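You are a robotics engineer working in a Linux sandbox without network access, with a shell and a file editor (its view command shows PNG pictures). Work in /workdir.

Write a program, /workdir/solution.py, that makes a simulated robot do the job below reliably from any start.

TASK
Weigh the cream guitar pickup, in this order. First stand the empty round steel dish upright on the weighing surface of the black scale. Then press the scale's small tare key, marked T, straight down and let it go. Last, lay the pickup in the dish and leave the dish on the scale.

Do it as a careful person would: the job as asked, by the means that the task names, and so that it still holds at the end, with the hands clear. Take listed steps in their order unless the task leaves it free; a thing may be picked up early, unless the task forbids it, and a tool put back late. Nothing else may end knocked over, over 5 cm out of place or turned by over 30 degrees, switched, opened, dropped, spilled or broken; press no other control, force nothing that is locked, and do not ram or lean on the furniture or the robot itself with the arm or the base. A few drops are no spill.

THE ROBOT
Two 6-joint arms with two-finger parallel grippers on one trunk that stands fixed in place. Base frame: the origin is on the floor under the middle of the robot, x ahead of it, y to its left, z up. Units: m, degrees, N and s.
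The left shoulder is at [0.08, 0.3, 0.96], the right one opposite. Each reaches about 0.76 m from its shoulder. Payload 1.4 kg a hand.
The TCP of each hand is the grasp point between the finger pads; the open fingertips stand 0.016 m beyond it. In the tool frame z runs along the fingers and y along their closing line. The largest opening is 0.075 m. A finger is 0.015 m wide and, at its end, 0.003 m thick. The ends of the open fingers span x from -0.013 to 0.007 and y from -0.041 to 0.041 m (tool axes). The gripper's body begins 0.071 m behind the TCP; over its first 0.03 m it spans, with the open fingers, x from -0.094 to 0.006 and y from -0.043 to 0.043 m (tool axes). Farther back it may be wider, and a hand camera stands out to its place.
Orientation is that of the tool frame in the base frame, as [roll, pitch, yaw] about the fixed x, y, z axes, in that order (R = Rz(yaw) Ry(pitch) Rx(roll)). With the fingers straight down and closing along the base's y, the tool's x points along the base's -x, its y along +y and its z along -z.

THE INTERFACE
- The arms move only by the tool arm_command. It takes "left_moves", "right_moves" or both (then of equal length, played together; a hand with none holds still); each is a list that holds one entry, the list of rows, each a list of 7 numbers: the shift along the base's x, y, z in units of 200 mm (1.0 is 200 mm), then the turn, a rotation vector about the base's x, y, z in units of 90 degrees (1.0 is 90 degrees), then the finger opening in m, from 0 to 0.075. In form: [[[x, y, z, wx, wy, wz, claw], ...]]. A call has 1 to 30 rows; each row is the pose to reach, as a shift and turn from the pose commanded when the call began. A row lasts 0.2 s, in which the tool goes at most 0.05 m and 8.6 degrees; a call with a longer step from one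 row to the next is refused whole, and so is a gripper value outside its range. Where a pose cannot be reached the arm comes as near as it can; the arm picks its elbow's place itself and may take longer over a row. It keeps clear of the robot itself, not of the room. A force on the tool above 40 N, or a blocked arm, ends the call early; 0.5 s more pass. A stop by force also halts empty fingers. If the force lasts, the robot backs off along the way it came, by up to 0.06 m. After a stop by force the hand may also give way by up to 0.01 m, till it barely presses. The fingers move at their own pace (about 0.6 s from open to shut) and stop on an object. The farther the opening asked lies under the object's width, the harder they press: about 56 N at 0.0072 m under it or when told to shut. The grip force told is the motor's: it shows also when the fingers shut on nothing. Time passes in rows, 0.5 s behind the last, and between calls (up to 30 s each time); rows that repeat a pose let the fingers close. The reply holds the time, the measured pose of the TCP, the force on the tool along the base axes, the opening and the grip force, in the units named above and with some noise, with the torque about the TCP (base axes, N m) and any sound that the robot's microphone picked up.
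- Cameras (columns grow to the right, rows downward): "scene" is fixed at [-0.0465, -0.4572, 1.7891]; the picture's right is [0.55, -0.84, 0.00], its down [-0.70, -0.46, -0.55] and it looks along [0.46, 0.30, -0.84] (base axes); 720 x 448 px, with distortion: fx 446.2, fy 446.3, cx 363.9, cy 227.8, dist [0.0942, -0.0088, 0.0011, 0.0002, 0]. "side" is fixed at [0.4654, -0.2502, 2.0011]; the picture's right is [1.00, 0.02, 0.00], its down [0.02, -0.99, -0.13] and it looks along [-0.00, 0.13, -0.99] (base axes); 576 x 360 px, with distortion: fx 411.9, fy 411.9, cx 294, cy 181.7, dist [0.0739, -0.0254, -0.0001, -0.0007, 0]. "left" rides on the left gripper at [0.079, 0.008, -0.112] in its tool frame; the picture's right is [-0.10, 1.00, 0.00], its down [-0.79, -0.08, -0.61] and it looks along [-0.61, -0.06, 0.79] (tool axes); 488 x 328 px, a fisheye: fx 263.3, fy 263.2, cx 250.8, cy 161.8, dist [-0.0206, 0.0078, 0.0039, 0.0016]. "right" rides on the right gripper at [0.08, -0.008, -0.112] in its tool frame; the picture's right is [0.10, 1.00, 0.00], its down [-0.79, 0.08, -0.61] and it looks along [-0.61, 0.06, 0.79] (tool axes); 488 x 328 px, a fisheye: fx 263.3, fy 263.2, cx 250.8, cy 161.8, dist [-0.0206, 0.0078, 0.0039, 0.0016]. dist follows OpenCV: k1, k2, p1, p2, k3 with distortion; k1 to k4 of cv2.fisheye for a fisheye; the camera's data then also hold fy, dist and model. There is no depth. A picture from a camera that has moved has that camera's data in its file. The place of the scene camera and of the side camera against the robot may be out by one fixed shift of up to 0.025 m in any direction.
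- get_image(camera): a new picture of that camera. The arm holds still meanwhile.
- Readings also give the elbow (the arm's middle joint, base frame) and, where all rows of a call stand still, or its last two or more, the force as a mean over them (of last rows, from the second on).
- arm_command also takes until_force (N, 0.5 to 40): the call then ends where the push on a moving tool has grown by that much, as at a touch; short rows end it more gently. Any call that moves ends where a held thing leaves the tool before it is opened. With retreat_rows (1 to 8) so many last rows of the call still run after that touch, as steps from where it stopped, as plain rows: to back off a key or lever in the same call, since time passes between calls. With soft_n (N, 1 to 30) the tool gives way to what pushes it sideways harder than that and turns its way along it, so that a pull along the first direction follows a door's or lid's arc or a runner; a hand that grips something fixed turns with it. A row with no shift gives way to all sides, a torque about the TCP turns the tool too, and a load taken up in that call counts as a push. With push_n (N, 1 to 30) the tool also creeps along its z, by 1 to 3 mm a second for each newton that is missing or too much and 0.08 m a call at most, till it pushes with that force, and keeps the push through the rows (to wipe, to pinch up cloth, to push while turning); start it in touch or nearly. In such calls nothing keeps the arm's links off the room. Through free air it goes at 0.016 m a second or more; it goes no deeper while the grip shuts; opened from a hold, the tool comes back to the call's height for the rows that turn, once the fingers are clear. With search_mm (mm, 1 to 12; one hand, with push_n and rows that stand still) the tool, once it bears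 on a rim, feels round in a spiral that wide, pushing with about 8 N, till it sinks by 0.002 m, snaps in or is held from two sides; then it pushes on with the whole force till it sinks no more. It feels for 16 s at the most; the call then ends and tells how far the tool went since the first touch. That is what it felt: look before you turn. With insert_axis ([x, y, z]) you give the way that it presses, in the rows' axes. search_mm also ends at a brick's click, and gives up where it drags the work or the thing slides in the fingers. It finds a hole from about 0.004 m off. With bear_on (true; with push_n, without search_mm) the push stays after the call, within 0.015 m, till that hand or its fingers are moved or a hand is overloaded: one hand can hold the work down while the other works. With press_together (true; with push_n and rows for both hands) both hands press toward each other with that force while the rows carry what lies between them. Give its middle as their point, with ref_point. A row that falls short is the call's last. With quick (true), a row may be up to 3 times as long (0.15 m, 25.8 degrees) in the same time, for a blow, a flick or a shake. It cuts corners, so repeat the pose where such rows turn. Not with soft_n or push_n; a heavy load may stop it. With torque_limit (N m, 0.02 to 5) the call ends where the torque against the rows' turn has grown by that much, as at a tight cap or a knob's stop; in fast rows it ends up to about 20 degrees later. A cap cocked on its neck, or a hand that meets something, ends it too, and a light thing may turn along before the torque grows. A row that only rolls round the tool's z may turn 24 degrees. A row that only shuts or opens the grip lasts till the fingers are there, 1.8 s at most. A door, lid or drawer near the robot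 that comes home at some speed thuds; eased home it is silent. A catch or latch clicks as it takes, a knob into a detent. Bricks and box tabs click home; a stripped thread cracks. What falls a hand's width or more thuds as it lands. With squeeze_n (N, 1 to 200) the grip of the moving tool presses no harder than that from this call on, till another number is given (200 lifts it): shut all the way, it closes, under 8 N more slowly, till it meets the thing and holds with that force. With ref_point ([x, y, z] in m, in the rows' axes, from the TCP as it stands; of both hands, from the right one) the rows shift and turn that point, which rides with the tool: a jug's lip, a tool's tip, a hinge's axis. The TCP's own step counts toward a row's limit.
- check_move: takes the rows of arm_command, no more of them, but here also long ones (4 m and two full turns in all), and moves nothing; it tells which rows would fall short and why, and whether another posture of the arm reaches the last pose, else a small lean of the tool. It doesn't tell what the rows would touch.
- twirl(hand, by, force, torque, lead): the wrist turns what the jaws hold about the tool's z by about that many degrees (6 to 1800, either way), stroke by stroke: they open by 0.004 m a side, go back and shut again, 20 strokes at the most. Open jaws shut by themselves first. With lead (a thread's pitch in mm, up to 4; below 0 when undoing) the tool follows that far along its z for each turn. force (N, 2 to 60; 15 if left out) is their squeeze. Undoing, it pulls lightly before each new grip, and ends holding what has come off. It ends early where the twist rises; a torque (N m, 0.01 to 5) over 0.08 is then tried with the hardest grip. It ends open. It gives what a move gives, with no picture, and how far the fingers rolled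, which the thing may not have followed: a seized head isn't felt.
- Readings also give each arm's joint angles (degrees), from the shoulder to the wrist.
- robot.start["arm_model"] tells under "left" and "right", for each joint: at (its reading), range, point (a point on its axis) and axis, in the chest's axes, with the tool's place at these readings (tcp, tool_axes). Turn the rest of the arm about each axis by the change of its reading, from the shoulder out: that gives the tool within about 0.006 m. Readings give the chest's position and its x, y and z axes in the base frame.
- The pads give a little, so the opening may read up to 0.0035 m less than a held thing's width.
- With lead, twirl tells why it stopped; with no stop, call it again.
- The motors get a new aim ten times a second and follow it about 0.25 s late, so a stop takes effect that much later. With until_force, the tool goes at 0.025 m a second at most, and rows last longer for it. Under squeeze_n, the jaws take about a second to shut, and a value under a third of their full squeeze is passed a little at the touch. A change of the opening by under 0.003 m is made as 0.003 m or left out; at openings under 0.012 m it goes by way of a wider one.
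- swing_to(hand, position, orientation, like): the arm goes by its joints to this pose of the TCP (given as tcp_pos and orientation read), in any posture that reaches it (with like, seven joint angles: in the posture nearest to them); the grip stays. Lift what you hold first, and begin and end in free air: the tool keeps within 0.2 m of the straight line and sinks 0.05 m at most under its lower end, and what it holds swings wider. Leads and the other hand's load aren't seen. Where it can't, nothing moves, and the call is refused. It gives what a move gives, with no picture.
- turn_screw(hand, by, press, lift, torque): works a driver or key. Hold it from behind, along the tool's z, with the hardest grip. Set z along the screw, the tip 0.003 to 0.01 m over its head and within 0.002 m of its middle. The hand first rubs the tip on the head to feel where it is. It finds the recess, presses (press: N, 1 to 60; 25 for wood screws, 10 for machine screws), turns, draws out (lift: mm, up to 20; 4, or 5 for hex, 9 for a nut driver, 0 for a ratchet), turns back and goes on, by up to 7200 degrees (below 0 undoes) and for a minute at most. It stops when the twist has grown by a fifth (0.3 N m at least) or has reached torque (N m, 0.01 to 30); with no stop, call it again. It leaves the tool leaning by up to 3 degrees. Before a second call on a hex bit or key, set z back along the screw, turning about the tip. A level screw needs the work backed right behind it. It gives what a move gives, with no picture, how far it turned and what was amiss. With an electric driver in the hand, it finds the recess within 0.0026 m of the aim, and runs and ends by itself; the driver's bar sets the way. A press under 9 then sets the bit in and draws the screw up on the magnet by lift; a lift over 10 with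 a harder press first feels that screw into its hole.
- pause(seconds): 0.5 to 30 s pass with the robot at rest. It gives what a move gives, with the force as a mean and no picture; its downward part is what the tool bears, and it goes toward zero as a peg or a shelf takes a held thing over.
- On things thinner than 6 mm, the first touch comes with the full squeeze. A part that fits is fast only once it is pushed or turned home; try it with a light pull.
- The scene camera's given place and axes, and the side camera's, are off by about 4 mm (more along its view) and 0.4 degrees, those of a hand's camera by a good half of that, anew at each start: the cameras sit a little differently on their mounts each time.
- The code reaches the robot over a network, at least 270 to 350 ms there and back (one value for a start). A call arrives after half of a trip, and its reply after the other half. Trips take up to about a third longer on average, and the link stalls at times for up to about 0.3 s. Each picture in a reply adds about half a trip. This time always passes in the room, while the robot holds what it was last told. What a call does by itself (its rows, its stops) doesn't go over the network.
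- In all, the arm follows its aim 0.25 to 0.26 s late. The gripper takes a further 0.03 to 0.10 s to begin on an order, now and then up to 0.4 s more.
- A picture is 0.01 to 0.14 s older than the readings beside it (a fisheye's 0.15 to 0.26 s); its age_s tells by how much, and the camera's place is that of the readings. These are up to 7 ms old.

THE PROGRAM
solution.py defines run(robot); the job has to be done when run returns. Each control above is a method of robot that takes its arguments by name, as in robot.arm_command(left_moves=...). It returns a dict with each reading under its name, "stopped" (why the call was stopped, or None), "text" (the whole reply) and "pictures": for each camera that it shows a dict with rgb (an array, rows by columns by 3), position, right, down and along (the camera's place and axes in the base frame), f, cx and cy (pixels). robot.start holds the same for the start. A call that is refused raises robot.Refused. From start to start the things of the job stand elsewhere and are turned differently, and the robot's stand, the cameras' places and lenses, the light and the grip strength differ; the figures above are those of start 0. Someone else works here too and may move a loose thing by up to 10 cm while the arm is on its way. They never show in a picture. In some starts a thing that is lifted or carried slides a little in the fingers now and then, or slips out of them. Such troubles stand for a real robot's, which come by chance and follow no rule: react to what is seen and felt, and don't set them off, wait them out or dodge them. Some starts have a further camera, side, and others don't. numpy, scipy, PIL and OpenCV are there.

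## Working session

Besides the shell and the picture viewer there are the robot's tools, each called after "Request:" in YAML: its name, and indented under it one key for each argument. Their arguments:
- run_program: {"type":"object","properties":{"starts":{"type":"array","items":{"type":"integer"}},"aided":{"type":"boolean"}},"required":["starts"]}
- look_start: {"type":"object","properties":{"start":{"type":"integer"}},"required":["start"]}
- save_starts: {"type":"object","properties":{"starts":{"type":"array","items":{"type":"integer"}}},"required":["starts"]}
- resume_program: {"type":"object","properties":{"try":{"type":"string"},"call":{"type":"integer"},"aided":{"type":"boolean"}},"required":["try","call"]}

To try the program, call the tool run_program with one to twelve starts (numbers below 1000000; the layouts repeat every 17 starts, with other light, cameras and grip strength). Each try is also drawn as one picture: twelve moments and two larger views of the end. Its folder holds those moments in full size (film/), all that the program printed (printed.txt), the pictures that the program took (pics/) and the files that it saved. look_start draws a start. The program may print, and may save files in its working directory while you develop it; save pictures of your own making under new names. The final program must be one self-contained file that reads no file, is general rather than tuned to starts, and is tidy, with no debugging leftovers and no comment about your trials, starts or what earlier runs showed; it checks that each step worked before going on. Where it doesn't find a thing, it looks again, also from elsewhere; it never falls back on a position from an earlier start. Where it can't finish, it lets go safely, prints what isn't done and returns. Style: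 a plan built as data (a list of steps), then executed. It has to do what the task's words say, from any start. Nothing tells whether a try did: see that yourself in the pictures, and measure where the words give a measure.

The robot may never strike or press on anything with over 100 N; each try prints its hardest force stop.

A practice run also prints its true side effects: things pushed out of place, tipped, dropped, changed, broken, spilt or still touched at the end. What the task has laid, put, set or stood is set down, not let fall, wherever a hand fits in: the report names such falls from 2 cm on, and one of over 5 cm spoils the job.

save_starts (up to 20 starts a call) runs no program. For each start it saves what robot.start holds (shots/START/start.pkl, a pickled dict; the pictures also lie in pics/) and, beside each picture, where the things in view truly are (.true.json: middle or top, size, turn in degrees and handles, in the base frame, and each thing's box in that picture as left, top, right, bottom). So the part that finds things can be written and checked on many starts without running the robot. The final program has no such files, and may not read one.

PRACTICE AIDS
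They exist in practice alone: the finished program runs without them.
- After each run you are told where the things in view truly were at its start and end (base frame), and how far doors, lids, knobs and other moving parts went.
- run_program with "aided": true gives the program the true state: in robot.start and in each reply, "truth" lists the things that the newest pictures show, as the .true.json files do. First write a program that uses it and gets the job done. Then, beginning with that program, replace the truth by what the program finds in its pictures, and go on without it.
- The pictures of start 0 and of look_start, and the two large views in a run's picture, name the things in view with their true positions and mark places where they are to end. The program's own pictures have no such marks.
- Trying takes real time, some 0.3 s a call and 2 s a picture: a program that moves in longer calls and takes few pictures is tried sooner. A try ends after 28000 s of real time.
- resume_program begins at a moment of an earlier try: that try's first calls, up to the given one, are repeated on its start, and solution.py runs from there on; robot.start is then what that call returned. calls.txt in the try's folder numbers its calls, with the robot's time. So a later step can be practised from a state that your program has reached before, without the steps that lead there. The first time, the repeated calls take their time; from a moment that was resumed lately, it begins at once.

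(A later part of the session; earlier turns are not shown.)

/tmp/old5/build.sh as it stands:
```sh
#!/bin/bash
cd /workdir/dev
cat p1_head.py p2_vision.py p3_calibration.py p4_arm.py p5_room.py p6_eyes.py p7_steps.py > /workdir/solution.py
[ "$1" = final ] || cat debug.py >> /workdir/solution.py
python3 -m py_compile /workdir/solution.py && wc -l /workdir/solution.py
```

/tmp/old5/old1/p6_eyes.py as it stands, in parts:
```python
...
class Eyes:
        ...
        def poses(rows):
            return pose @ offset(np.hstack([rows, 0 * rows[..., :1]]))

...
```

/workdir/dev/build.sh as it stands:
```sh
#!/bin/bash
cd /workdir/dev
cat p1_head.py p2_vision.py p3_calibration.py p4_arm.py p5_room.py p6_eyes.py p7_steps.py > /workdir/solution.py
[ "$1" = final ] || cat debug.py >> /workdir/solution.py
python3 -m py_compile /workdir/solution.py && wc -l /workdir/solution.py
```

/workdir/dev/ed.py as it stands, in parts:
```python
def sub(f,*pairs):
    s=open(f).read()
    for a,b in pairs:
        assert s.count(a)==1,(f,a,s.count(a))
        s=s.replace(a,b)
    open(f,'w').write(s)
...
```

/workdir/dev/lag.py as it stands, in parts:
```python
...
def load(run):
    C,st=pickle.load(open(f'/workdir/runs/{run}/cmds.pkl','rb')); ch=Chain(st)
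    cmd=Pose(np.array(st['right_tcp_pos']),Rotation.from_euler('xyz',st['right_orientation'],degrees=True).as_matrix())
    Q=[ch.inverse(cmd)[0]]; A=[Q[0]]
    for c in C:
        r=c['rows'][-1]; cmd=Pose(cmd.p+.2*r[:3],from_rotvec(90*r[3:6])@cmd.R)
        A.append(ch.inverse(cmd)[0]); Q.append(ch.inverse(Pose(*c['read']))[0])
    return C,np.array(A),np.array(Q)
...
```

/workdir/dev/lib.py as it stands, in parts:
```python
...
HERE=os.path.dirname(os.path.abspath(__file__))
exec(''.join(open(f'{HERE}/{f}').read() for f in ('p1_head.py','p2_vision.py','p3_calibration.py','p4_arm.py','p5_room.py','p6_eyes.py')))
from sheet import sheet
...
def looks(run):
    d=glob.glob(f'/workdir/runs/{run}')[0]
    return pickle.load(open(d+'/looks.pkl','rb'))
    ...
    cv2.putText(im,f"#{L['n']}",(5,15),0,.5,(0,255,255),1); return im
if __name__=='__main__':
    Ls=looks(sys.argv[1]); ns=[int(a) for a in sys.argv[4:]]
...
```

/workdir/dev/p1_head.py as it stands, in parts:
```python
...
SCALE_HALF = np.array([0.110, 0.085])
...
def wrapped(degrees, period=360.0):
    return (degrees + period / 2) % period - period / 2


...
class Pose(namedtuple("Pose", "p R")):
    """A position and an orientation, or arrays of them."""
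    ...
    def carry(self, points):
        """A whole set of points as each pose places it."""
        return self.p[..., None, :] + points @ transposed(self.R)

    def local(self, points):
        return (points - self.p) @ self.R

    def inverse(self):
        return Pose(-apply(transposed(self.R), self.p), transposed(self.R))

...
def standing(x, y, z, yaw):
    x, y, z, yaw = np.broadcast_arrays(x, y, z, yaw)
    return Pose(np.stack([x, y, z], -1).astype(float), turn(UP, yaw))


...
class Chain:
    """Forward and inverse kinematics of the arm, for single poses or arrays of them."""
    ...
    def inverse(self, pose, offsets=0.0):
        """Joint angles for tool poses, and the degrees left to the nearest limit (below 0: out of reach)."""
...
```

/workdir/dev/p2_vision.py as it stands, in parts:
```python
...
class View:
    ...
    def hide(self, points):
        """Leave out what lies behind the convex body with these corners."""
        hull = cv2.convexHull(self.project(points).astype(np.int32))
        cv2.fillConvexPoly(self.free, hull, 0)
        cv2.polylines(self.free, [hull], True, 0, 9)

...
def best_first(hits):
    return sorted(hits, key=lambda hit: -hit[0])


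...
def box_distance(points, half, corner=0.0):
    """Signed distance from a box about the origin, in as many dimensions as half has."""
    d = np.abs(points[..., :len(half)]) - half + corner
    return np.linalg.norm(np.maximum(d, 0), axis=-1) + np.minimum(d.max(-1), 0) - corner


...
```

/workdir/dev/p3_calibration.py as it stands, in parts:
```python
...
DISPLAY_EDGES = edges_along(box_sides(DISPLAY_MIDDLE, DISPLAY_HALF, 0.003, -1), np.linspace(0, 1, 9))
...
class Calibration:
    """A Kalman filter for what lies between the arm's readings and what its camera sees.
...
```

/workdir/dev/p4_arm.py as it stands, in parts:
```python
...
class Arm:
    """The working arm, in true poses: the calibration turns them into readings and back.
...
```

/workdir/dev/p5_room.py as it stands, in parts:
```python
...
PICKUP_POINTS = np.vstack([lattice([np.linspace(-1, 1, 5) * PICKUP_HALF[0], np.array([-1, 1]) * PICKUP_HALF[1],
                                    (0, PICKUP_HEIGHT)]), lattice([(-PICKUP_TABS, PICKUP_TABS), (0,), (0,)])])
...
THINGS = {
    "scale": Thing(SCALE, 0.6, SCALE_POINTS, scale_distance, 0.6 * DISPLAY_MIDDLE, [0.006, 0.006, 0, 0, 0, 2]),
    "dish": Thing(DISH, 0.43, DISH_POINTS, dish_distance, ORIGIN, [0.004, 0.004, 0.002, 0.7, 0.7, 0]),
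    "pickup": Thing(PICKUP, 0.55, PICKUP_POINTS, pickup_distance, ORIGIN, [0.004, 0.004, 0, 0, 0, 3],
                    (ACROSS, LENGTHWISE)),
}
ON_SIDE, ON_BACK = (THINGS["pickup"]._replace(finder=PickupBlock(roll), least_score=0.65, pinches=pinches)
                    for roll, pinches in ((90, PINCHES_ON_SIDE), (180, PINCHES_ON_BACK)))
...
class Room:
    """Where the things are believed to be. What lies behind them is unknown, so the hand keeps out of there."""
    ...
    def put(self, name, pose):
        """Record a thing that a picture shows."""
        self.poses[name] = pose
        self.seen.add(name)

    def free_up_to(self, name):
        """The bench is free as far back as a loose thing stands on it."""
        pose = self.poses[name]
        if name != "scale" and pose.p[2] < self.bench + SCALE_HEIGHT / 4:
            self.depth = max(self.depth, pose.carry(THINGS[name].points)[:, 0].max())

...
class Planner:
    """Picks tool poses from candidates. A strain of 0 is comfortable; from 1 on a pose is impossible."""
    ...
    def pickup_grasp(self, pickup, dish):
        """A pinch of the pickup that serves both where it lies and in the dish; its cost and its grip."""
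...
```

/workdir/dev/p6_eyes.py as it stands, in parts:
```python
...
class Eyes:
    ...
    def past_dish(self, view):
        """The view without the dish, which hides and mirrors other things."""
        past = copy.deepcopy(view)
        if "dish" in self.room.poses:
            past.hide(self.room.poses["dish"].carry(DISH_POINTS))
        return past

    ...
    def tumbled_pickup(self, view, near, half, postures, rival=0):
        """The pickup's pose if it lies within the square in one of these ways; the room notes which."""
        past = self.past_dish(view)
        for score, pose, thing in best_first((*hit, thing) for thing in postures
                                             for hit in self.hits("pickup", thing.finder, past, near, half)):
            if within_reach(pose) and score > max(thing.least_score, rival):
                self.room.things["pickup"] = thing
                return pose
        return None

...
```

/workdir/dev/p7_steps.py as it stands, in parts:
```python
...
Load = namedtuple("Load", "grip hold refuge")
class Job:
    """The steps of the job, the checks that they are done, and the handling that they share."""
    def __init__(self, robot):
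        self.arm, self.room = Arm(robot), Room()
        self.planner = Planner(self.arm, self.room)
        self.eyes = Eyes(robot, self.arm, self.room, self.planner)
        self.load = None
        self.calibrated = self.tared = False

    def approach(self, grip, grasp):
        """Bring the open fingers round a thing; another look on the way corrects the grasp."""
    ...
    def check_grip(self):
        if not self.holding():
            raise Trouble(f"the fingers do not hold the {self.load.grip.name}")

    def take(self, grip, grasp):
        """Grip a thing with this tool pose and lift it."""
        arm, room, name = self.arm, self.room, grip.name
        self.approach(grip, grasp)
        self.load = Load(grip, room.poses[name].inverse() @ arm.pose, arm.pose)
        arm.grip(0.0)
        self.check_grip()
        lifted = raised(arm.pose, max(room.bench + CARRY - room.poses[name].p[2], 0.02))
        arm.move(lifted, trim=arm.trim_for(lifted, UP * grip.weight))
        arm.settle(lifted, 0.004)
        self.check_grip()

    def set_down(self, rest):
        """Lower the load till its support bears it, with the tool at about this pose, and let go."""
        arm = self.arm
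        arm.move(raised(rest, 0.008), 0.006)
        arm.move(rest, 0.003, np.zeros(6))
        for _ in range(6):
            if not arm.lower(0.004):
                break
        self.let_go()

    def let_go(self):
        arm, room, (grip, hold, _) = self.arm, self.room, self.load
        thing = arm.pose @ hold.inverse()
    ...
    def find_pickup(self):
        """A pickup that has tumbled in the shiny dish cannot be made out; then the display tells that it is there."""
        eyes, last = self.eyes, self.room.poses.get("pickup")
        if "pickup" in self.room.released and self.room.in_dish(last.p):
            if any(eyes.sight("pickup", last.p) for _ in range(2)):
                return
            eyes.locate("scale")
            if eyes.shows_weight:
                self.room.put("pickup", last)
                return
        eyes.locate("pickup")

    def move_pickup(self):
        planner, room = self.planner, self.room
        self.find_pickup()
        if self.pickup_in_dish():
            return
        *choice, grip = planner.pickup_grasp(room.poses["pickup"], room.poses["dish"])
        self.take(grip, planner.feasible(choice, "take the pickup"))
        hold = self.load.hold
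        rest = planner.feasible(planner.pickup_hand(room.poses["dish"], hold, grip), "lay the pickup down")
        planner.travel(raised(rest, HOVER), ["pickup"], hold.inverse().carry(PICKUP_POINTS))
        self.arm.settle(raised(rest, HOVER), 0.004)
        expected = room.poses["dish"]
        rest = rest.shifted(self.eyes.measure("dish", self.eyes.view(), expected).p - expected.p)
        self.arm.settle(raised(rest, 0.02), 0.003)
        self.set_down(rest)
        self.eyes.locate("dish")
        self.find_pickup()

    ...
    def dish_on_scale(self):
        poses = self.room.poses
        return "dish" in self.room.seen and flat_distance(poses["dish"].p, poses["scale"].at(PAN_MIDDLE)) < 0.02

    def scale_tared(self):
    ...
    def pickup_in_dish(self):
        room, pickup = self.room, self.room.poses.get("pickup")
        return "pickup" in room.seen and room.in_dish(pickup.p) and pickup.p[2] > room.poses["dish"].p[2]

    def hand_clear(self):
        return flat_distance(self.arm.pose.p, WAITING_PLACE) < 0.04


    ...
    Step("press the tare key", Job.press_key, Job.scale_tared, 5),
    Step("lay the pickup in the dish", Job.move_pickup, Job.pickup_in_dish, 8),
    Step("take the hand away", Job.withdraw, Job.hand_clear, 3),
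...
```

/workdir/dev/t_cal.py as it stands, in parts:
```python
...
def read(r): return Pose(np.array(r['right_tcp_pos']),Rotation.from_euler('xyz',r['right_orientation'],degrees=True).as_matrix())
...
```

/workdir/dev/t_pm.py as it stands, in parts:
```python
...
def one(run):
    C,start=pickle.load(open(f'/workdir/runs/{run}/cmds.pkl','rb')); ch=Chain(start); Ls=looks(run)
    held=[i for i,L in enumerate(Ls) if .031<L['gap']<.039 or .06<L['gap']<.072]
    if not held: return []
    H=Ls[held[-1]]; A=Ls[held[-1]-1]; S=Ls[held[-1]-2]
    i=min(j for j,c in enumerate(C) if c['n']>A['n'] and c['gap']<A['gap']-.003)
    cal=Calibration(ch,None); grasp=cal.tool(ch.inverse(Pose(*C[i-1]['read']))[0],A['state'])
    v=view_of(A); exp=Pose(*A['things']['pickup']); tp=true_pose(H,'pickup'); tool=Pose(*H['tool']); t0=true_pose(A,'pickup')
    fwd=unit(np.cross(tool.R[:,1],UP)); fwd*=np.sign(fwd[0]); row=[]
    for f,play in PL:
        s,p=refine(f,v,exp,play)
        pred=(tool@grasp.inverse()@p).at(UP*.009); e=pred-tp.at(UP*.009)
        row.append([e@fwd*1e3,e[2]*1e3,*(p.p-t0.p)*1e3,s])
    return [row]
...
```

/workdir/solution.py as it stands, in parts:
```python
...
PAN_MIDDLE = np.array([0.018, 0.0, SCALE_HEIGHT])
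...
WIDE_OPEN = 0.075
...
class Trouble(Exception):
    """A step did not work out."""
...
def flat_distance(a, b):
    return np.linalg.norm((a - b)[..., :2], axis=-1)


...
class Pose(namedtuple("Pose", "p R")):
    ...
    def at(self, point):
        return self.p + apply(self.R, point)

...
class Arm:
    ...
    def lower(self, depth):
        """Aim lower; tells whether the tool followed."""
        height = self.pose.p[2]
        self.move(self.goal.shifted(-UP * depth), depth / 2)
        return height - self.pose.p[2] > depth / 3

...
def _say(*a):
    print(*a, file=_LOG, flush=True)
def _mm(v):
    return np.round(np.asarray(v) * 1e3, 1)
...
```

View /workdir/view/s.png

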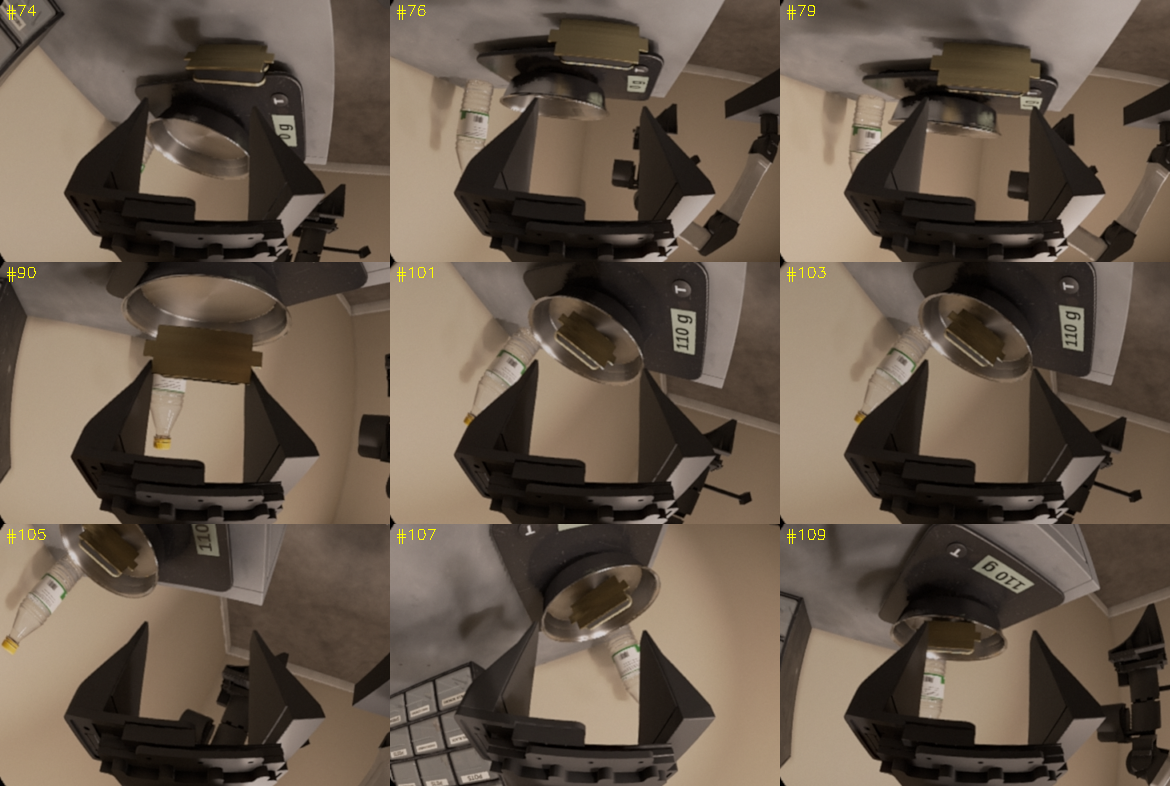

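```bash
cd /workdir/dev; cat ed.py; python3 - <<'E'
s=open('p6_eyes.py').read()
old="""        past = self.past_dish(view)
        for score, pose, thing in best_first("""
new="""        past = self.past_dish(view)
        past.hide(self.room.poses["scale"].carry(DISPLAY_EDGES.points))  # the display may pass for brass
        for score, pose, thing in best_first("""
assert old in s
open('p6_eyes.py','w').write(s.replace(old,new))
E
cat > t_feas.py <<'E'
from lib import *
class R: pass
def setup(run):
    d=glob.glob(f'/workdir/runs/{run}')[0]
    cmds,start=pickle.load(open(d+'/cmds.pkl','rb')); Ls=looks(run)
    arm=Arm.__new__(Arm); arm.chain=Chain(start)
    L=Ls[-1]; mount=Pose(*L['tool']).inverse()@Pose(*L['camera'])
    arm.calibration=Calibration(arm.chain,mount); arm.calibration.state=L['state'].copy(); arm.calibration.state[16:]=0
    room=Room(); room.bench=L['state'][14]
    first={}
    for l in Ls:
        for k,v in l['things'].items(): first.setdefault(k,Pose(*v))
    for k in first: room.put(k,first[k]); room.free_up_to(k)
    room.put('scale',Pose(*L['things']['scale'])); room.put('dish',Pose(*L['things']['dish']))
    return Planner(arm,room),room,first['pickup']
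def cases(n,seed=0):
    rng=np.random.default_rng(seed)
    for run in sorted(glob.glob('/workdir/runs/030_*')):
        pl,room,p0=setup(os.path.basename(run)); d0=room.depth; k=0
        while k<n:
            kind=['moved','up','side','back'][k%4]
            if kind=='moved':
                a=rng.uniform(0,6.28); p=p0.p+rng.uniform(.04,.1)*np.array([np.cos(a),np.sin(a),0]); yaw=p0.yaw+rng.uniform(-10,10)
            else:
                p=p0.p+rng.uniform(0,.7)*(room.poses['dish'].p-p0.p)+rng.normal(0,.025,3); yaw=p0.yaw+rng.uniform(-50,50)
            pose=standing(p[0],p[1],room.bench,yaw)
            if box_distance(room.poses['scale'].local(pose.carry(PICKUP_POINTS)),SCALE_HALF).min()<.003 or not .5<p[0]<(.70 if kind=='moved' else .73): continue
            k+=1
            room.things['pickup']={'side':ON_SIDE,'back':ON_BACK}.get(kind,THINGS['pickup']); room.depth=d0
            room.put('pickup',pose); room.free_up_to('pickup')
            yield os.path.basename(run),kind,pl,room,pose
if __name__=='__main__':
    import collections; C=collections.Counter(); N=collections.Counter(); t=time.time()
    for run,kind,pl,room,pose in cases(int(sys.argv[1])):
        g,c,grip=pl.pickup_grasp(pose,room.poses['dish']); N[kind]+=1
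        if np.isinf(c):
            C[kind]+=1; print(run,kind,pose.p[:2],'yaw %.0f'%wrapped(pose.yaw,180),'to scale %.0f'%(1e3*box_distance(room.poses['scale'].local(pose.carry(PICKUP_POINTS)),SCALE_HALF).min()),'depth %.3f'%room.depth,flush=True)
    print(C,N,time.time()-t)
E
timeout 550 python3 t_feas.py 16
```

```text
def sub(f,*pairs):
    s=open(f).read()
    for a,b in pairs:
        assert s.count(a)==1,(f,a,s.count(a))
        s=s.replace(a,b)
    open(f,'w').write(s)
def cut(f,a,b,new):
    s=open(f).read(); i=s.index(a); j=s.index(b,i) if b else len(s)
    open(f,'w').write(s[:i]+new+s[j:])
030_start3007 back [ 0.68 -0.1 ] yaw -3 to scale 4 depth 0.730
030_start3007 side [ 0.73 -0.17] yaw 27 to scale 86 depth 0.767
Counter({'back': 1, 'side': 1}) Counter({'moved': 48, 'up': 48, 'side': 48, 'back': 48}) 125.33107924461365
```

```bash
cd /workdir/runs; for f in $(grep -l "left the tool" */dbg.txt); do echo "$(dirname $f): $(grep -E 'left the tool|^SPOT (pickup|dish)|^== (take|set_down)$' $f | grep -v '^==.*TROUBLE' | grep -A1 'left the tool' | grep -v '^--' | sed -E 's/ e\[.*stopped in row ([0-9]+).*/ row \1/; s/ score.*//' | tr '\n' ' ' | cut -c1-330)"; done
```

```text
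015_start114: 
016_start125: 
017_start123: 
018_start133: 
021_start1005: 
022_start1021: 
023_start2009: 
024_start152: 
029_start171: 
030_start3003: 
030_start3008: 
```

```bash
cd /workdir/runs; for f in $(grep -l "left the tool" */dbg.txt); do echo "--- $(dirname $f)"; awk '/^  #/{prev=cur; cur=$0} /TROUBLE.*left the tool/&&!w{split(prev,a," e\\["); split(cur,b," e\\["); match($0,/row [0-9]+/); print "  from", a[1], "| stop", b[1], substr($0,RSTART,RLENGTH); w=1} w&&/^SPOT (pickup|dish)/{print "  ->", substr($0,1,60); w=0}' $f; done
```

```text
--- 015_start114
  from   #65 t139 n3 g[ 575.  -239.1  922.7] | stop   #66 t141 n3 g[ 575.  -239.1  922.7] row 8
  -> SPOT pickup [ 571.8 -238.7  904.1] 161.5 score 0.88 ERR [-0.
--- 016_start125
  from   #74 t167 n3 g[ 636.5 -199.   926. ] | stop   #75 t169 n3 g[ 636.5 -199.   926. ] row 7
  -> SPOT pickup [ 642.  -203.3  902.6] 75.7 score 0.78 ERR [ 1.1
--- 017_start123
  from   #75 t168 n2 g[ 470.9 -230.5  922. ] | stop   #76 t170 n3 g[ 470.9 -230.5  922. ] row 7
  -> SPOT pickup [ 464.7 -227.8  902.1] 169.6 score 0.92 ERR [-0.
--- 018_start133
  from   #88 t187 n1 g[ 596.8 -230.1  925. ] | stop   #89 t189 n3 g[ 596.8 -230.1  925. ] row 6
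  -> SPOT pickup [ 598.8 -232.8  901.4] 91.6 score 0.88 ERR [-0.3
--- 021_start1005
  from   #93 t207 n3 g[ 577.6 -295.5  923.2] | stop   #95 t209 n3 g[ 577.6 -295.5  923.2] row 8
  -> SPOT pickup [ 567.  -297.9  902.9] 121.2 score 0.90 ERR [ 0.
--- 022_start1021
  from   #62 t141 n2 g[ 670.5 -204.9  923.2] | stop   #63 t143 n3 g[ 670.5 -204.9  923.2] row 7
  -> SPOT pickup [ 669.6 -207.7  902.7] 97.3 score 0.79 ERR [-1.4
  from   #82 t176 n1 g[ 642.6 -207.7  965.3] | stop   #83 t178 n1 g[ 642.6 -207.7  965.3] row 6
  -> SPOT pickup [ 606.  -160.6  902.7] 78.5 score 0.90 ERR [-2.5
--- 023_start2009
  from   #66 t152 n5 g[ 514.1 -201.4  964.9] | stop   #67 t154 n1 g[ 514.1 -201.4  964.9] row 4
  -> SPOT pickup None
--- 024_start152
  from   #62 t142 n6 g[ 683.1 -275.2  922.5] | stop   #63 t144 n3 g[ 683.1 -275.2  922.5] row 8
  -> SPOT pickup [ 651.5 -266.3  901.9] 117.9 score 0.86  ERR [-2
  from   #96 t232 n5 g[ 572.7 -239.8  930.1] | stop   #97 t234 n3 g[ 572.7 -239.8  930.1] row 8
  -> SPOT pickup None
--- 029_start171
  from   #196 t479 n2 g[ 602.5 -216.9  968.4] | stop   #197 t481 n5 g[ 586.3 -210.7 1008.4] row 5
  -> SPOT pickup [ 581.2 -200.6  902.1] 62.3 score 0.87 BACK ERR 
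--- 030_start3003
  from   #66 t155 n6 g[ 554.7 -165.4  961.9] | stop   #67 t157 n1 g[ 554.7 -165.4  961.9] row 8
  -> SPOT pickup [550.7 -86.1 904.2] 170.4 score 0.73 SIDE 
--- 030_start3008
  from   #66 t154 n5 g[ 664.1 -275.9  963. ] | stop   #67 t156 n2 g[ 664.1 -275.9  963. ] row 9
  -> SPOT pickup [ 650.7 -197.6  901.6] 105.7 score 0.75  
  from   #82 t189 n5 g[ 641.9 -200.2  922.2] | stop   #83 t191 n3 g[ 641.9 -200.2  922.2] row 7
  -> SPOT pickup [ 604.8 -205.4  901.6] 120.2 score 0.94  
```

```bash
cd /workdir/runs; ls 023_start2009 024_start152; grep -rl "let fall" /workdir/runs --include=*.txt --include=*.json | head; tail -3 023_start2009/calls.txt; cat 023_start2009/printed.txt | head -5; cat /workdir/dev/hook_drop.py
```

```text
023_start2009:
calls.txt
cmds.pkl
dbg.txt
film
film.png
looks.pkl
pics
printed.txt
solution.py

024_start152:
calls.txt
cmds.pkl
dbg.txt
film
film.png
looks.pkl
pics
printed.txt
solution.py
218 609.5 s arm_command
219 609.8 s get_image
220 617.5 s arm_command
Trying to lay the pickup in the dish: the move ended early: stopped in row 4 (right hand): the held thing left the tool; the commanded pose is now the measured one.
Trying to lay the pickup in the dish: the pickup is nowhere to be seen.
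Trying to lay the pickup in the dish: the pickup is nowhere to be seen.
Trying to lay the pickup in the dish: the pickup is nowhere to be seen.
Trying to lay the pickup in the dish: the pickup is nowhere to be seen.


# ======== development only: let go of a load in mid-carry once, to test the recovery
_JOB, _DONE = [], set()
_init = Job.__init__
def _init2(self, robot):
    _init(self, robot); _JOB.append(self)
Job.__init__ = _init2
_follow = Arm.follow
_rng = np.random.default_rng()
def _follow2(arm, poses, step=0.025, trim=None):
    job = _JOB[0]
    if job.load and job.load.grip.name in _WHAT and job.load.grip.name not in _DONE and flat_distance(poses.p[0], poses.p[-1]) > 0.1:
        name = job.load.grip.name; _DONE.add(name)
        mids = (poses @ job.load.hold.inverse()).p
        d = box_distance(job.room.poses["scale"].local(mids), SCALE_HALF)
        want = _rng.uniform(0.0, 0.06) if name == "dish" else _rng.uniform(-0.02, 0.1)
        k = max(np.abs(d - want).argmin(), 1)
        if name == "dish" and _rng.random() < 0.3: k = max(flat_distance(mids, job.room.poses["pickup"].p).argmin(), 1)
        _say(f"DROP {name} at {_mm(mids[k])} edge {d[k]*1e3:.0f}")
        _follow(arm, poses.take(slice(0, k + 1)), step, trim)
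        arm.grip(min(arm.gap + 0.02, WIDE_OPEN)); _follow(arm, between(arm.goal, raised(arm.goal, 0.015)), 0.012, np.zeros(6)); arm.grip(0.0)
        raise Trouble("dropped on purpose")
    return _follow(arm, poses, step, trim)
Arm.follow = _follow2
```

```bash
cd /workdir; sed -n 64,72p runs/030_start3003/calls.txt; printf 'def run(robot):\n    robot.pause(seconds=1)\n' > solution.py
```

```text
64 150.4 s arm_command
65 152.5 s arm_command
66 155.0 s arm_command
67 156.6 s arm_command
68 159.4 s arm_command
69 160.9 s arm_command
70 162.9 s arm_command
71 164.4 s arm_command
72 166.9 s arm_command
```

Request:
resume_program:
  try: "030_start3003"
  call: 69

```text
start 3003: the program ran to its end; ended at 163 s after 1 calls; force stops 0; side effects: cream pickup was dropped, not set down; cream humbucker pickup was let fall 7 cm into its place; picture: runs/031_start3003/film.png
truly, at the start (base frame, m): steel parts dish middle [0.553, -0.414, 0.921], turned 30.0 degrees; bench scale pan top [0.608, 0.014, 0.918], turned -90.0 degrees; bench scale tare button middle [0.504, -0.041, 0.919], slid to -0.0 (shut 0.0, open 0.002); cream humbucker pickup middle [0.573, -0.165, 0.909], turned -174.0 degrees; parts dish top [0.553, -0.414, 0.914], turned 30.0 degrees; bench scale middle [0.59, 0.014, 0.909], turned -90.0 degrees
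truly, at the end (base frame, m): steel parts dish middle [0.611, 0.017, 0.939], turned 88.0 degrees; bench scale pan top [0.608, 0.014, 0.918], turned -90.0 degrees; bench scale tare button middle [0.504, -0.041, 0.919], slid to -0.0 (shut 0.0, open 0.002); cream humbucker pickup middle [0.543, -0.088, 0.918], turned 171.0 degrees; parts dish top [0.611, 0.017, 0.932], turned 88.0 degrees; bench scale middle [0.59, 0.014, 0.909], turned -90.0 degrees; neck screw middle [0.79, -0.24, 0.915], turned -180.0 degrees; black control knob middle [0.794, -0.265, 0.993], turned -180.0 degrees; water bottle middle [0.81, 0.084, 1.006], turned -180.0 degrees; potentiometer middle [0.794, -0.265, 1.073], turned 180.0 degrees; neck screw middle [0.778, -0.268, 0.915], turned -171.0 degrees; third left parts cabinet drawer middle [0.813, -0.264, 1.002], slid to 0.0 (shut 0.0, open 0.125); lid middle [0.81, 0.084, 1.11], turned -180.0 degrees; second left parts cabinet drawer middle [0.813, -0.264, 1.075], slid to 0.0 (shut 0.0, open 0.125); bottom left parts cabinet drawer middle [0.813, -0.264, 0.929], slid to 0.0 (shut 0.0, open 0.125); black control knob middle [0.829, -0.265, 0.993], turned -180.0 degrees
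truly, parts that move: bench scale tare button slides from 0 (shut) to 2 (open) mm: -0 at the start, -0 to 2 on the way, -0 at the end; third second parts cabinet drawer slides from 0 (shut) to 125 (open) mm: 0 at the start, 0 to 0 on the way, 0 at the end; second second parts cabinet drawer slides from 0 (shut) to 125 (open) mm: 0 at the start, 0 to 0 on the way, 0 at the end; third left parts cabinet drawer slides from 0 (shut) to 125 (open) mm: 0 at the start, 0 to 0 on the way, 0 at the end; second left parts cabinet drawer slides from 0 (shut) to 125 (open) mm: 0 at the start, 0 to 0 on the way, 0 at the end; bottom second parts cabinet drawer slides from 0 (shut) to 125 (open) mm: 0 at the start, 0 to 0 on the way, 0 at the end; third third parts cabinet drawer slides from 0 (shut) to 125 (open) mm: 0 at the start, 0 to 0 on the way, 0 at the end; bottom left parts cabinet drawer slides from 0 (shut) to 125 (open) mm: 0 at the start, 0 to 0 on the way, 0 at the end
```

```bash
cd /workdir/dev; mkdir -p old6; cp p*.py old6/; cat > e6.py <<'E'
from ed import *
sub('p7_steps.py',
("""        self.load = None
        self.calibrated = self.tared = False
""","""        self.load = None
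        self.placed = set()  # the things that the hand has set down, and not lost, since it last took them
        self.calibrated = self.tared = False
"""),
("""        self.load = Load(grip, room.poses[name].inverse() @ arm.pose, arm.pose)
""","""        self.load = Load(grip, room.poses[name].inverse() @ arm.pose, arm.pose)
        self.placed.discard(name)
"""),
("""            if not arm.lower(0.004):
                break
        self.let_go()
""","""            if not arm.lower(0.004):
                break
        self.check_grip()
        self.placed.add(self.load.grip.name)
        self.let_go()
"""),
('''        """A pickup that has tumbled in the shiny dish cannot be made out; then the display tells that it is there."""
''','''        """A pickup that has tumbled in the shiny dish cannot be made out; it stays there if the display shows it."""
'''),
("""                self.room.put("pickup", last)
""","""                self.room.put("pickup", last)
                self.placed.add("pickup")
"""),
("""        self.find_pickup()
        if self.pickup_in_dish():
            return
""","""        self.find_pickup()
        if self.pickup_laid():
            return
"""),
("""        poses = self.room.poses
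        return "dish" in self.room.seen and flat_distance(poses["dish"].p, poses["scale"].at(PAN_MIDDLE)) < 0.02
""","""        room, dish = self.room, self.room.poses.get("dish")
        return "dish" in room.seen & self.placed and flat_distance(dish.p, room.poses["scale"].at(PAN_MIDDLE)) < 0.02
"""),
("""    def hand_clear(self):
""","""    def pickup_laid(self):
        return "pickup" in self.placed and self.pickup_in_dish()

    def hand_clear(self):
"""),
("Job.move_pickup, Job.pickup_in_dish, 8","Job.move_pickup, Job.pickup_laid, 8"),
)
E
python3 e6.py; cat > hook_slip.py <<'E'


# ======== development only: let go of the pickup at random places late on its way to the dish
_JOB, _DONE = [], []
_init = Job.__init__
def _init2(self, robot):
    _init(self, robot); _JOB.append(self)
Job.__init__ = _init2
_follow = Arm.follow
_rng = np.random.default_rng()
_travel = Planner.travel
_ON = []
def _travel2(pl, goal, ignore=(), load=None):
    _ON[:] = [1] * (load is not None)
    try: return _travel(pl, goal, ignore, load)
    finally: _ON.clear()
Planner.travel = _travel2
def _follow2(arm, poses, step=0.025, trim=None):
    job = _JOB[0]
    if _ON and len(_DONE) < _N:
        _ON.clear(); _DONE.append(1)
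        mids = (poses @ job.load.hold.inverse()).p
        d = flat_distance(mids, job.room.poses["dish"].p)
        k = max(np.abs(d - _rng.uniform(*_RANGE)).argmin(), 1)
        _say(f"DROP at {_mm(mids[k])} from the dish's middle {d[k]*1e3:.0f} over the bench {(mids[k][2]-job.room.bench)*1e3:.0f}")
        _follow(arm, poses.take(slice(0, k + 1)), step, trim)
        arm.grip(min(arm.gap + 0.008, WIDE_OPEN)); arm.grip(0.0)
        _say(f"DROP gap {arm.gap*1e3:.1f}")
        raise Trouble("dropped")
    return _follow(arm, poses, step, trim)
Arm.follow = _follow2
E
./build.sh; cat hook_slip.py >> ../solution.py; echo '_N, _RANGE = 2, (0, 0.05)' >> ../solution.py
```

```text
1596 /workdir/solution.py
```

Request:
run_program:
  starts: [180,181,182,183]
  aided: true

```text
start 180: the program ran to its end; ended at 299 s after 126 calls; force stops 0; side effects: none; picture: runs/032_start180/film.png
truly, at the start (base frame, m): steel parts dish middle [0.568, -0.487, 0.921], turned 156.0 degrees; bench scale pan top [0.608, -0.116, 0.918], turned -90.0 degrees; bench scale tare button middle [0.504, -0.171, 0.919], slid to -0.0 (shut 0.0, open 0.002); cream humbucker pickup middle [0.535, -0.326, 0.909], turned 26.0 degrees; parts dish top [0.568, -0.487, 0.914], turned 156.0 degrees
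truly, at the end (base frame, m): steel parts dish middle [0.608, -0.12, 0.939], turned -161.0 degrees; bench scale pan top [0.608, -0.116, 0.918], turned -90.0 degrees; bench scale tare button middle [0.504, -0.171, 0.919], slid to -0.0 (shut 0.0, open 0.002); cream humbucker pickup middle [0.608, -0.12, 0.941], turned 19.0 degrees; parts dish top [0.608, -0.12, 0.932], turned -161.0 degrees; bench scale middle [0.59, -0.116, 0.909], turned -90.0 degrees; amber control knob middle [0.795, -0.362, 0.993], turned -180.0 degrees; black control knob middle [0.794, -0.265, 0.993], turned -180.0 degrees; third second parts cabinet drawer middle [0.813, -0.361, 1.002], slid to 0.0 (shut 0.0, open 0.125); second second parts cabinet drawer middle [0.813, -0.361, 1.075], slid to 0.0 (shut 0.0, open 0.125); third left parts cabinet drawer middle [0.813, -0.264, 1.002], slid to 0.0 (shut 0.0, open 0.125); second left parts cabinet drawer middle [0.813, -0.264, 1.075], slid to 0.0 (shut 0.0, open 0.125); bottom second parts cabinet drawer middle [0.813, -0.361, 0.929], slid to 0.0 (shut 0.0, open 0.125); third third parts cabinet drawer middle [0.813, -0.458, 1.002], slid to 0.0 (shut 0.0, open 0.125); top second parts cabinet drawer middle [0.813, -0.361, 1.148], slid to 0.0 (shut 0.0, open 0.125); second third parts cabinet drawer middle [0.813, -0.458, 1.075], slid to 0.0 (shut 0.0, open 0.125)
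truly, parts that move: bench scale tare button slides from 0 (shut) to 2 (open) mm: -0 at the start, -0 to 2 on the way, -0 at the end; third second parts cabinet drawer slides from 0 (shut) to 125 (open) mm: 0 at the start, 0 to 0 on the way, 0 at the end; second second parts cabinet drawer slides from 0 (shut) to 125 (open) mm: 0 at the start, 0 to 0 on the way, 0 at the end; third left parts cabinet drawer slides from 0 (shut) to 125 (open) mm: 0 at the start, 0 to 0 on the way, 0 at the end; bottom second parts cabinet drawer slides from 0 (shut) to 125 (open) mm: 0 at the start, 0 to 0 on the way, 0 at the end; second left parts cabinet drawer slides from 0 (shut) to 125 (open) mm: 0 at the start, 0 to 0 on the way, 0 at the end; third third parts cabinet drawer slides from 0 (shut) to 125 (open) mm: 0 at the start, 0 to 0 on the way, 0 at the end; bottom left parts cabinet drawer slides from 0 (shut) to 125 (open) mm: 0 at the start, 0 to 0 on the way, 0 at the end
Trying to lay the pickup in the dish: dropped.
Trying to lay the pickup in the dish: dropped.
Done: the pickup lies in the dish on the tared scale.

start 181: the program ran to its end; ended at 261 s after 118 calls; force stops 0; side effects: none; picture: runs/032_start181/film.png
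truly, at the start (base frame, m): steel parts dish middle [0.553, -0.414, 0.921], turned 30.0 degrees; bench scale pan top [0.608, 0.014, 0.918], turned -90.0 degrees; bench scale tare button middle [0.504, -0.041, 0.919], slid to -0.0 (shut 0.0, open 0.002); cream humbucker pickup middle [0.573, -0.165, 0.909], turned -174.0 degrees; parts dish top [0.553, -0.414, 0.914], turned 30.0 degrees; bench scale middle [0.59, 0.014, 0.909], turned -90.0 degrees
truly, at the end (base frame, m): steel parts dish middle [0.609, 0.015, 0.939], turned 116.0 degrees; bench scale pan top [0.608, 0.014, 0.918], turned -90.0 degrees; bench scale tare button middle [0.504, -0.041, 0.919], slid to -0.0 (shut 0.0, open 0.002); cream humbucker pickup middle [0.607, 0.015, 0.941], turned -149.0 degrees; parts dish top [0.609, 0.015, 0.932], turned 116.0 degrees; bench scale middle [0.59, 0.014, 0.909], turned -90.0 degrees; amber control knob middle [0.795, -0.362, 0.993], turned -180.0 degrees; black control knob middle [0.794, -0.265, 0.993], turned -180.0 degrees; third second parts cabinet drawer middle [0.813, -0.361, 1.002], slid to 0.0 (shut 0.0, open 0.125); second second parts cabinet drawer middle [0.813, -0.361, 1.075], slid to 0.0 (shut 0.0, open 0.125); third left parts cabinet drawer middle [0.813, -0.264, 1.002], slid to 0.0 (shut 0.0, open 0.125); second left parts cabinet drawer middle [0.813, -0.264, 1.075], slid to 0.0 (shut 0.0, open 0.125); bottom second parts cabinet drawer middle [0.813, -0.361, 0.929], slid to 0.0 (shut 0.0, open 0.125); third third parts cabinet drawer middle [0.813, -0.458, 1.002], slid to 0.0 (shut 0.0, open 0.125); second third parts cabinet drawer middle [0.813, -0.458, 1.075], slid to 0.0 (shut 0.0, open 0.125); top second parts cabinet drawer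 middle [0.813, -0.361, 1.148], slid to 0.0 (shut 0.0, open 0.125)
truly, parts that move: bench scale tare button slides from 0 (shut) to 2 (open) mm: -0 at the start, -0 to 2 on the way, -0 at the end; third second parts cabinet drawer slides from 0 (shut) to 125 (open) mm: 0 at the start, 0 to 0 on the way, 0 at the end; second second parts cabinet drawer slides from 0 (shut) to 125 (open) mm: 0 at the start, 0 to 0 on the way, 0 at the end; third left parts cabinet drawer slides from 0 (shut) to 125 (open) mm: 0 at the start, 0 to 0 on the way, 0 at the end; second left parts cabinet drawer slides from 0 (shut) to 125 (open) mm: 0 at the start, 0 to 0 on the way, 0 at the end; bottom second parts cabinet drawer slides from 0 (shut) to 125 (open) mm: 0 at the start, 0 to 0 on the way, 0 at the end; third third parts cabinet drawer slides from 0 (shut) to 125 (open) mm: 0 at the start, 0 to 0 on the way, 0 at the end; bottom left parts cabinet drawer slides from 0 (shut) to 125 (open) mm: 0 at the start, 0 to 0 on the way, 0 at the end
Trying to lay the pickup in the dish: dropped.
Trying to lay the pickup in the dish: dropped.
Done: the pickup lies in the dish on the tared scale.

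start 182: the program ran to its end; ended at 275 s after 102 calls; force stops 0; side effects: cream humbucker pickup was let fall 3 cm into its place; picture: runs/032_start182/film.png
truly, at the start (base frame, m): steel parts dish middle [0.612, -0.409, 0.921], turned 99.0 degrees; bench scale pan top [0.608, 0.031, 0.918], turned -90.0 degrees; bench scale tare button middle [0.504, -0.024, 0.919], slid to -0.0 (shut 0.0, open 0.002); cream humbucker pickup middle [0.586, -0.236, 0.909], turned -18.0 degrees; parts dish top [0.612, -0.409, 0.914], turned 99.0 degrees; bench scale middle [0.59, 0.031, 0.909], turned -90.0 degrees
truly, at the end (base frame, m): steel parts dish middle [0.612, 0.034, 0.939], turned 167.0 degrees; bench scale pan top [0.608, 0.031, 0.918], turned -90.0 degrees; bench scale tare button middle [0.504, -0.024, 0.919], slid to -0.0 (shut 0.0, open 0.002); cream humbucker pickup middle [0.585, 0.02, 0.955], turned 36.0 degrees; parts dish top [0.612, 0.034, 0.932], turned 167.0 degrees; bench scale middle [0.59, 0.031, 0.909], turned -90.0 degrees; potentiometer middle [0.794, -0.362, 1.073], turned 180.0 degrees; amber control knob middle [0.795, -0.362, 0.993], turned -180.0 degrees; potentiometer middle [0.794, -0.265, 1.073], turned 180.0 degrees; black control knob middle [0.794, -0.265, 0.993], turned -180.0 degrees; third second parts cabinet drawer middle [0.813, -0.361, 1.002], slid to 0.0 (shut 0.0, open 0.125); second second parts cabinet drawer middle [0.813, -0.361, 1.075], slid to 0.0 (shut 0.0, open 0.125); spare bridge post middle [0.8, -0.459, 0.995], turned -171.0 degrees; third left parts cabinet drawer middle [0.813, -0.264, 1.002], slid to 0.0 (shut 0.0, open 0.125); second left parts cabinet drawer middle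 [0.813, -0.264, 1.075], slid to 0.0 (shut 0.0, open 0.125); bottom second parts cabinet drawer middle [0.813, -0.361, 0.929], slid to 0.0 (shut 0.0, open 0.125)
truly, parts that move: bench scale tare button slides from 0 (shut) to 2 (open) mm: -0 at the start, -0 to 2 on the way, -0 at the end; third second parts cabinet drawer slides from 0 (shut) to 125 (open) mm: 0 at the start, 0 to 0 on the way, 0 at the end; second second parts cabinet drawer slides from 0 (shut) to 125 (open) mm: 0 at the start, 0 to 0 on the way, 0 at the end; third left parts cabinet drawer slides from 0 (shut) to 125 (open) mm: 0 at the start, 0 to 0 on the way, 0 at the end; second left parts cabinet drawer slides from 0 (shut) to 125 (open) mm: 0 at the start, 0 to 0 on the way, 0 at the end; bottom second parts cabinet drawer slides from 0 (shut) to 125 (open) mm: 0 at the start, 0 to 0 on the way, 0 at the end; bottom left parts cabinet drawer slides from 0 (shut) to 125 (open) mm: 0 at the start, 0 to 0 on the way, 0 at the end; top left parts cabinet drawer slides from 0 (shut) to 125 (open) mm: 0 at the start, 0 to 0 on the way, 0 at the end
Trying to lay the pickup in the dish: dropped.
Trying to lay the pickup in the dish: dropped.
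Done: the pickup lies in the dish on the tared scale.

start 183: the program ran to its end; ended at 617 s after 242 calls; force stops 0; side effects: none; picture: runs/032_start183/film.png
truly, at the start (base frame, m): steel parts dish middle [0.632, -0.316, 0.921], turned -16.0 degrees; bench scale pan top [0.608, 0.013, 0.918], turned -90.0 degrees; bench scale tare button middle [0.504, -0.042, 0.919], slid to -0.0 (shut 0.0, open 0.002); cream humbucker pickup middle [0.676, -0.15, 0.909], turned -32.0 degrees; parts dish top [0.632, -0.316, 0.914], turned -16.0 degrees; bench scale middle [0.59, 0.013, 0.909], turned -90.0 degrees; bottom left parts cabinet drawer middle [0.813, -0.264, 0.929], slid to 0.0 (shut 0.0, open 0.125); bottom second parts cabinet drawer middle [0.813, -0.361, 0.929], slid to 0.0 (shut 0.0, open 0.125); third left parts cabinet drawer middle [0.813, -0.264, 1.002], slid to 0.0 (shut 0.0, open 0.125); third second parts cabinet drawer middle [0.813, -0.361, 1.002], slid to 0.0 (shut 0.0, open 0.125); right cupboard door middle [0.457, -0.425, 0.47], turned to 0.0 degrees (shut 0.0, open 105.0); tremolo spring middle [0.8, -0.482, 0.916], turned -171.0 degrees; spare bridge post middle [0.8, -0.459, 0.995], turned -171.0 degrees; tremolo spring middle [0.812, -0.458, 0.916], turned -180.0 degrees; bottom third parts cabinet drawer middle [0.813, -0.458, 0.929], slid to 0.0 (shut 0.0, open 0.125); spare bridge post middle [0.812, -0.435, 0.995], turned 180.0 degrees
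truly, at the end (base frame, m): steel parts dish middle [0.632, -0.316, 0.921], turned -16.0 degrees; bench scale pan top [0.608, 0.013, 0.918], turned -90.0 degrees; bench scale tare button middle [0.504, -0.042, 0.919], slid to -0.0 (shut 0.0, open 0.002); cream humbucker pickup middle [0.676, -0.15, 0.909], turned -32.0 degrees; parts dish top [0.632, -0.316, 0.914], turned -16.0 degrees; bench scale middle [0.59, 0.013, 0.909], turned -90.0 degrees; amber control knob middle [0.795, -0.362, 0.993], turned -180.0 degrees; black control knob middle [0.794, -0.265, 0.993], turned -180.0 degrees; second second parts cabinet drawer middle [0.813, -0.361, 1.075], slid to 0.0 (shut 0.0, open 0.125); third second parts cabinet drawer middle [0.813, -0.361, 1.002], slid to 0.0 (shut 0.0, open 0.125); second left parts cabinet drawer middle [0.813, -0.264, 1.075], slid to 0.0 (shut 0.0, open 0.125); third left parts cabinet drawer middle [0.813, -0.264, 1.002], slid to 0.0 (shut 0.0, open 0.125); top second parts cabinet drawer middle [0.813, -0.361, 1.148], slid to 0.0 (shut 0.0, open 0.125); second third parts cabinet drawer middle [0.813, -0.458, 1.075], slid to 0.0 (shut 0.0, open 0.125); bottom second parts cabinet drawer middle [0.813, -0.361, 0.929], slid to 0.0 (shut 0.0, open 0.125); top left parts cabinet drawer middle [0.813, -0.264, 1.148], slid to 0.0 (shut 0.0, open 0.125)
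truly, parts that move: bench scale tare button slides from 0 (shut) to 2 (open) mm: -0 at the start, -0 to -0 on the way, -0 at the end; bottom left parts cabinet drawer slides from 0 (shut) to 125 (open) mm: 0 at the start, 0 to 0 on the way, 0 at the end; bottom second parts cabinet drawer slides from 0 (shut) to 125 (open) mm: 0 at the start, 0 to 0 on the way, 0 at the end; third left parts cabinet drawer slides from 0 (shut) to 125 (open) mm: 0 at the start, 0 to 0 on the way, 0 at the end; third second parts cabinet drawer slides from 0 (shut) to 125 (open) mm: 0 at the start, 0 to 0 on the way, 0 at the end; right cupboard door turns from 0 (shut) to 105 (open) degrees: 0 at the start, 0 to 0 on the way, 0 at the end; bottom third parts cabinet drawer slides from 0 (shut) to 125 (open) mm: 0 at the start, 0 to 0 on the way, 0 at the end; second left parts cabinet drawer slides from 0 (shut) to 125 (open) mm: 0 at the start, 0 to 0 on the way, 0 at the end
Trying to survey the bench: the scale is nowhere to be seen.
Trying to stand the dish on the scale: the dish is nowhere to be seen.
Trying to stand the dish on the scale: the dish is nowhere to be seen.
Trying to stand the dish on the scale: the dish is nowhere to be seen.
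Trying to stand the dish on the scale: the dish is nowhere to be seen.
Trying to stand the dish on the scale: the dish is nowhere to be seen.
Trying to stand the dish on the scale: the dish is nowhere to be seen.
Trying to stand the dish on the scale: the dish is nowhere to be seen.
Trying to stand the dish on the scale: the dish is nowhere to be seen.
Not done: stand the dish on the scale; press the tare key; lay the pickup in the dish
```

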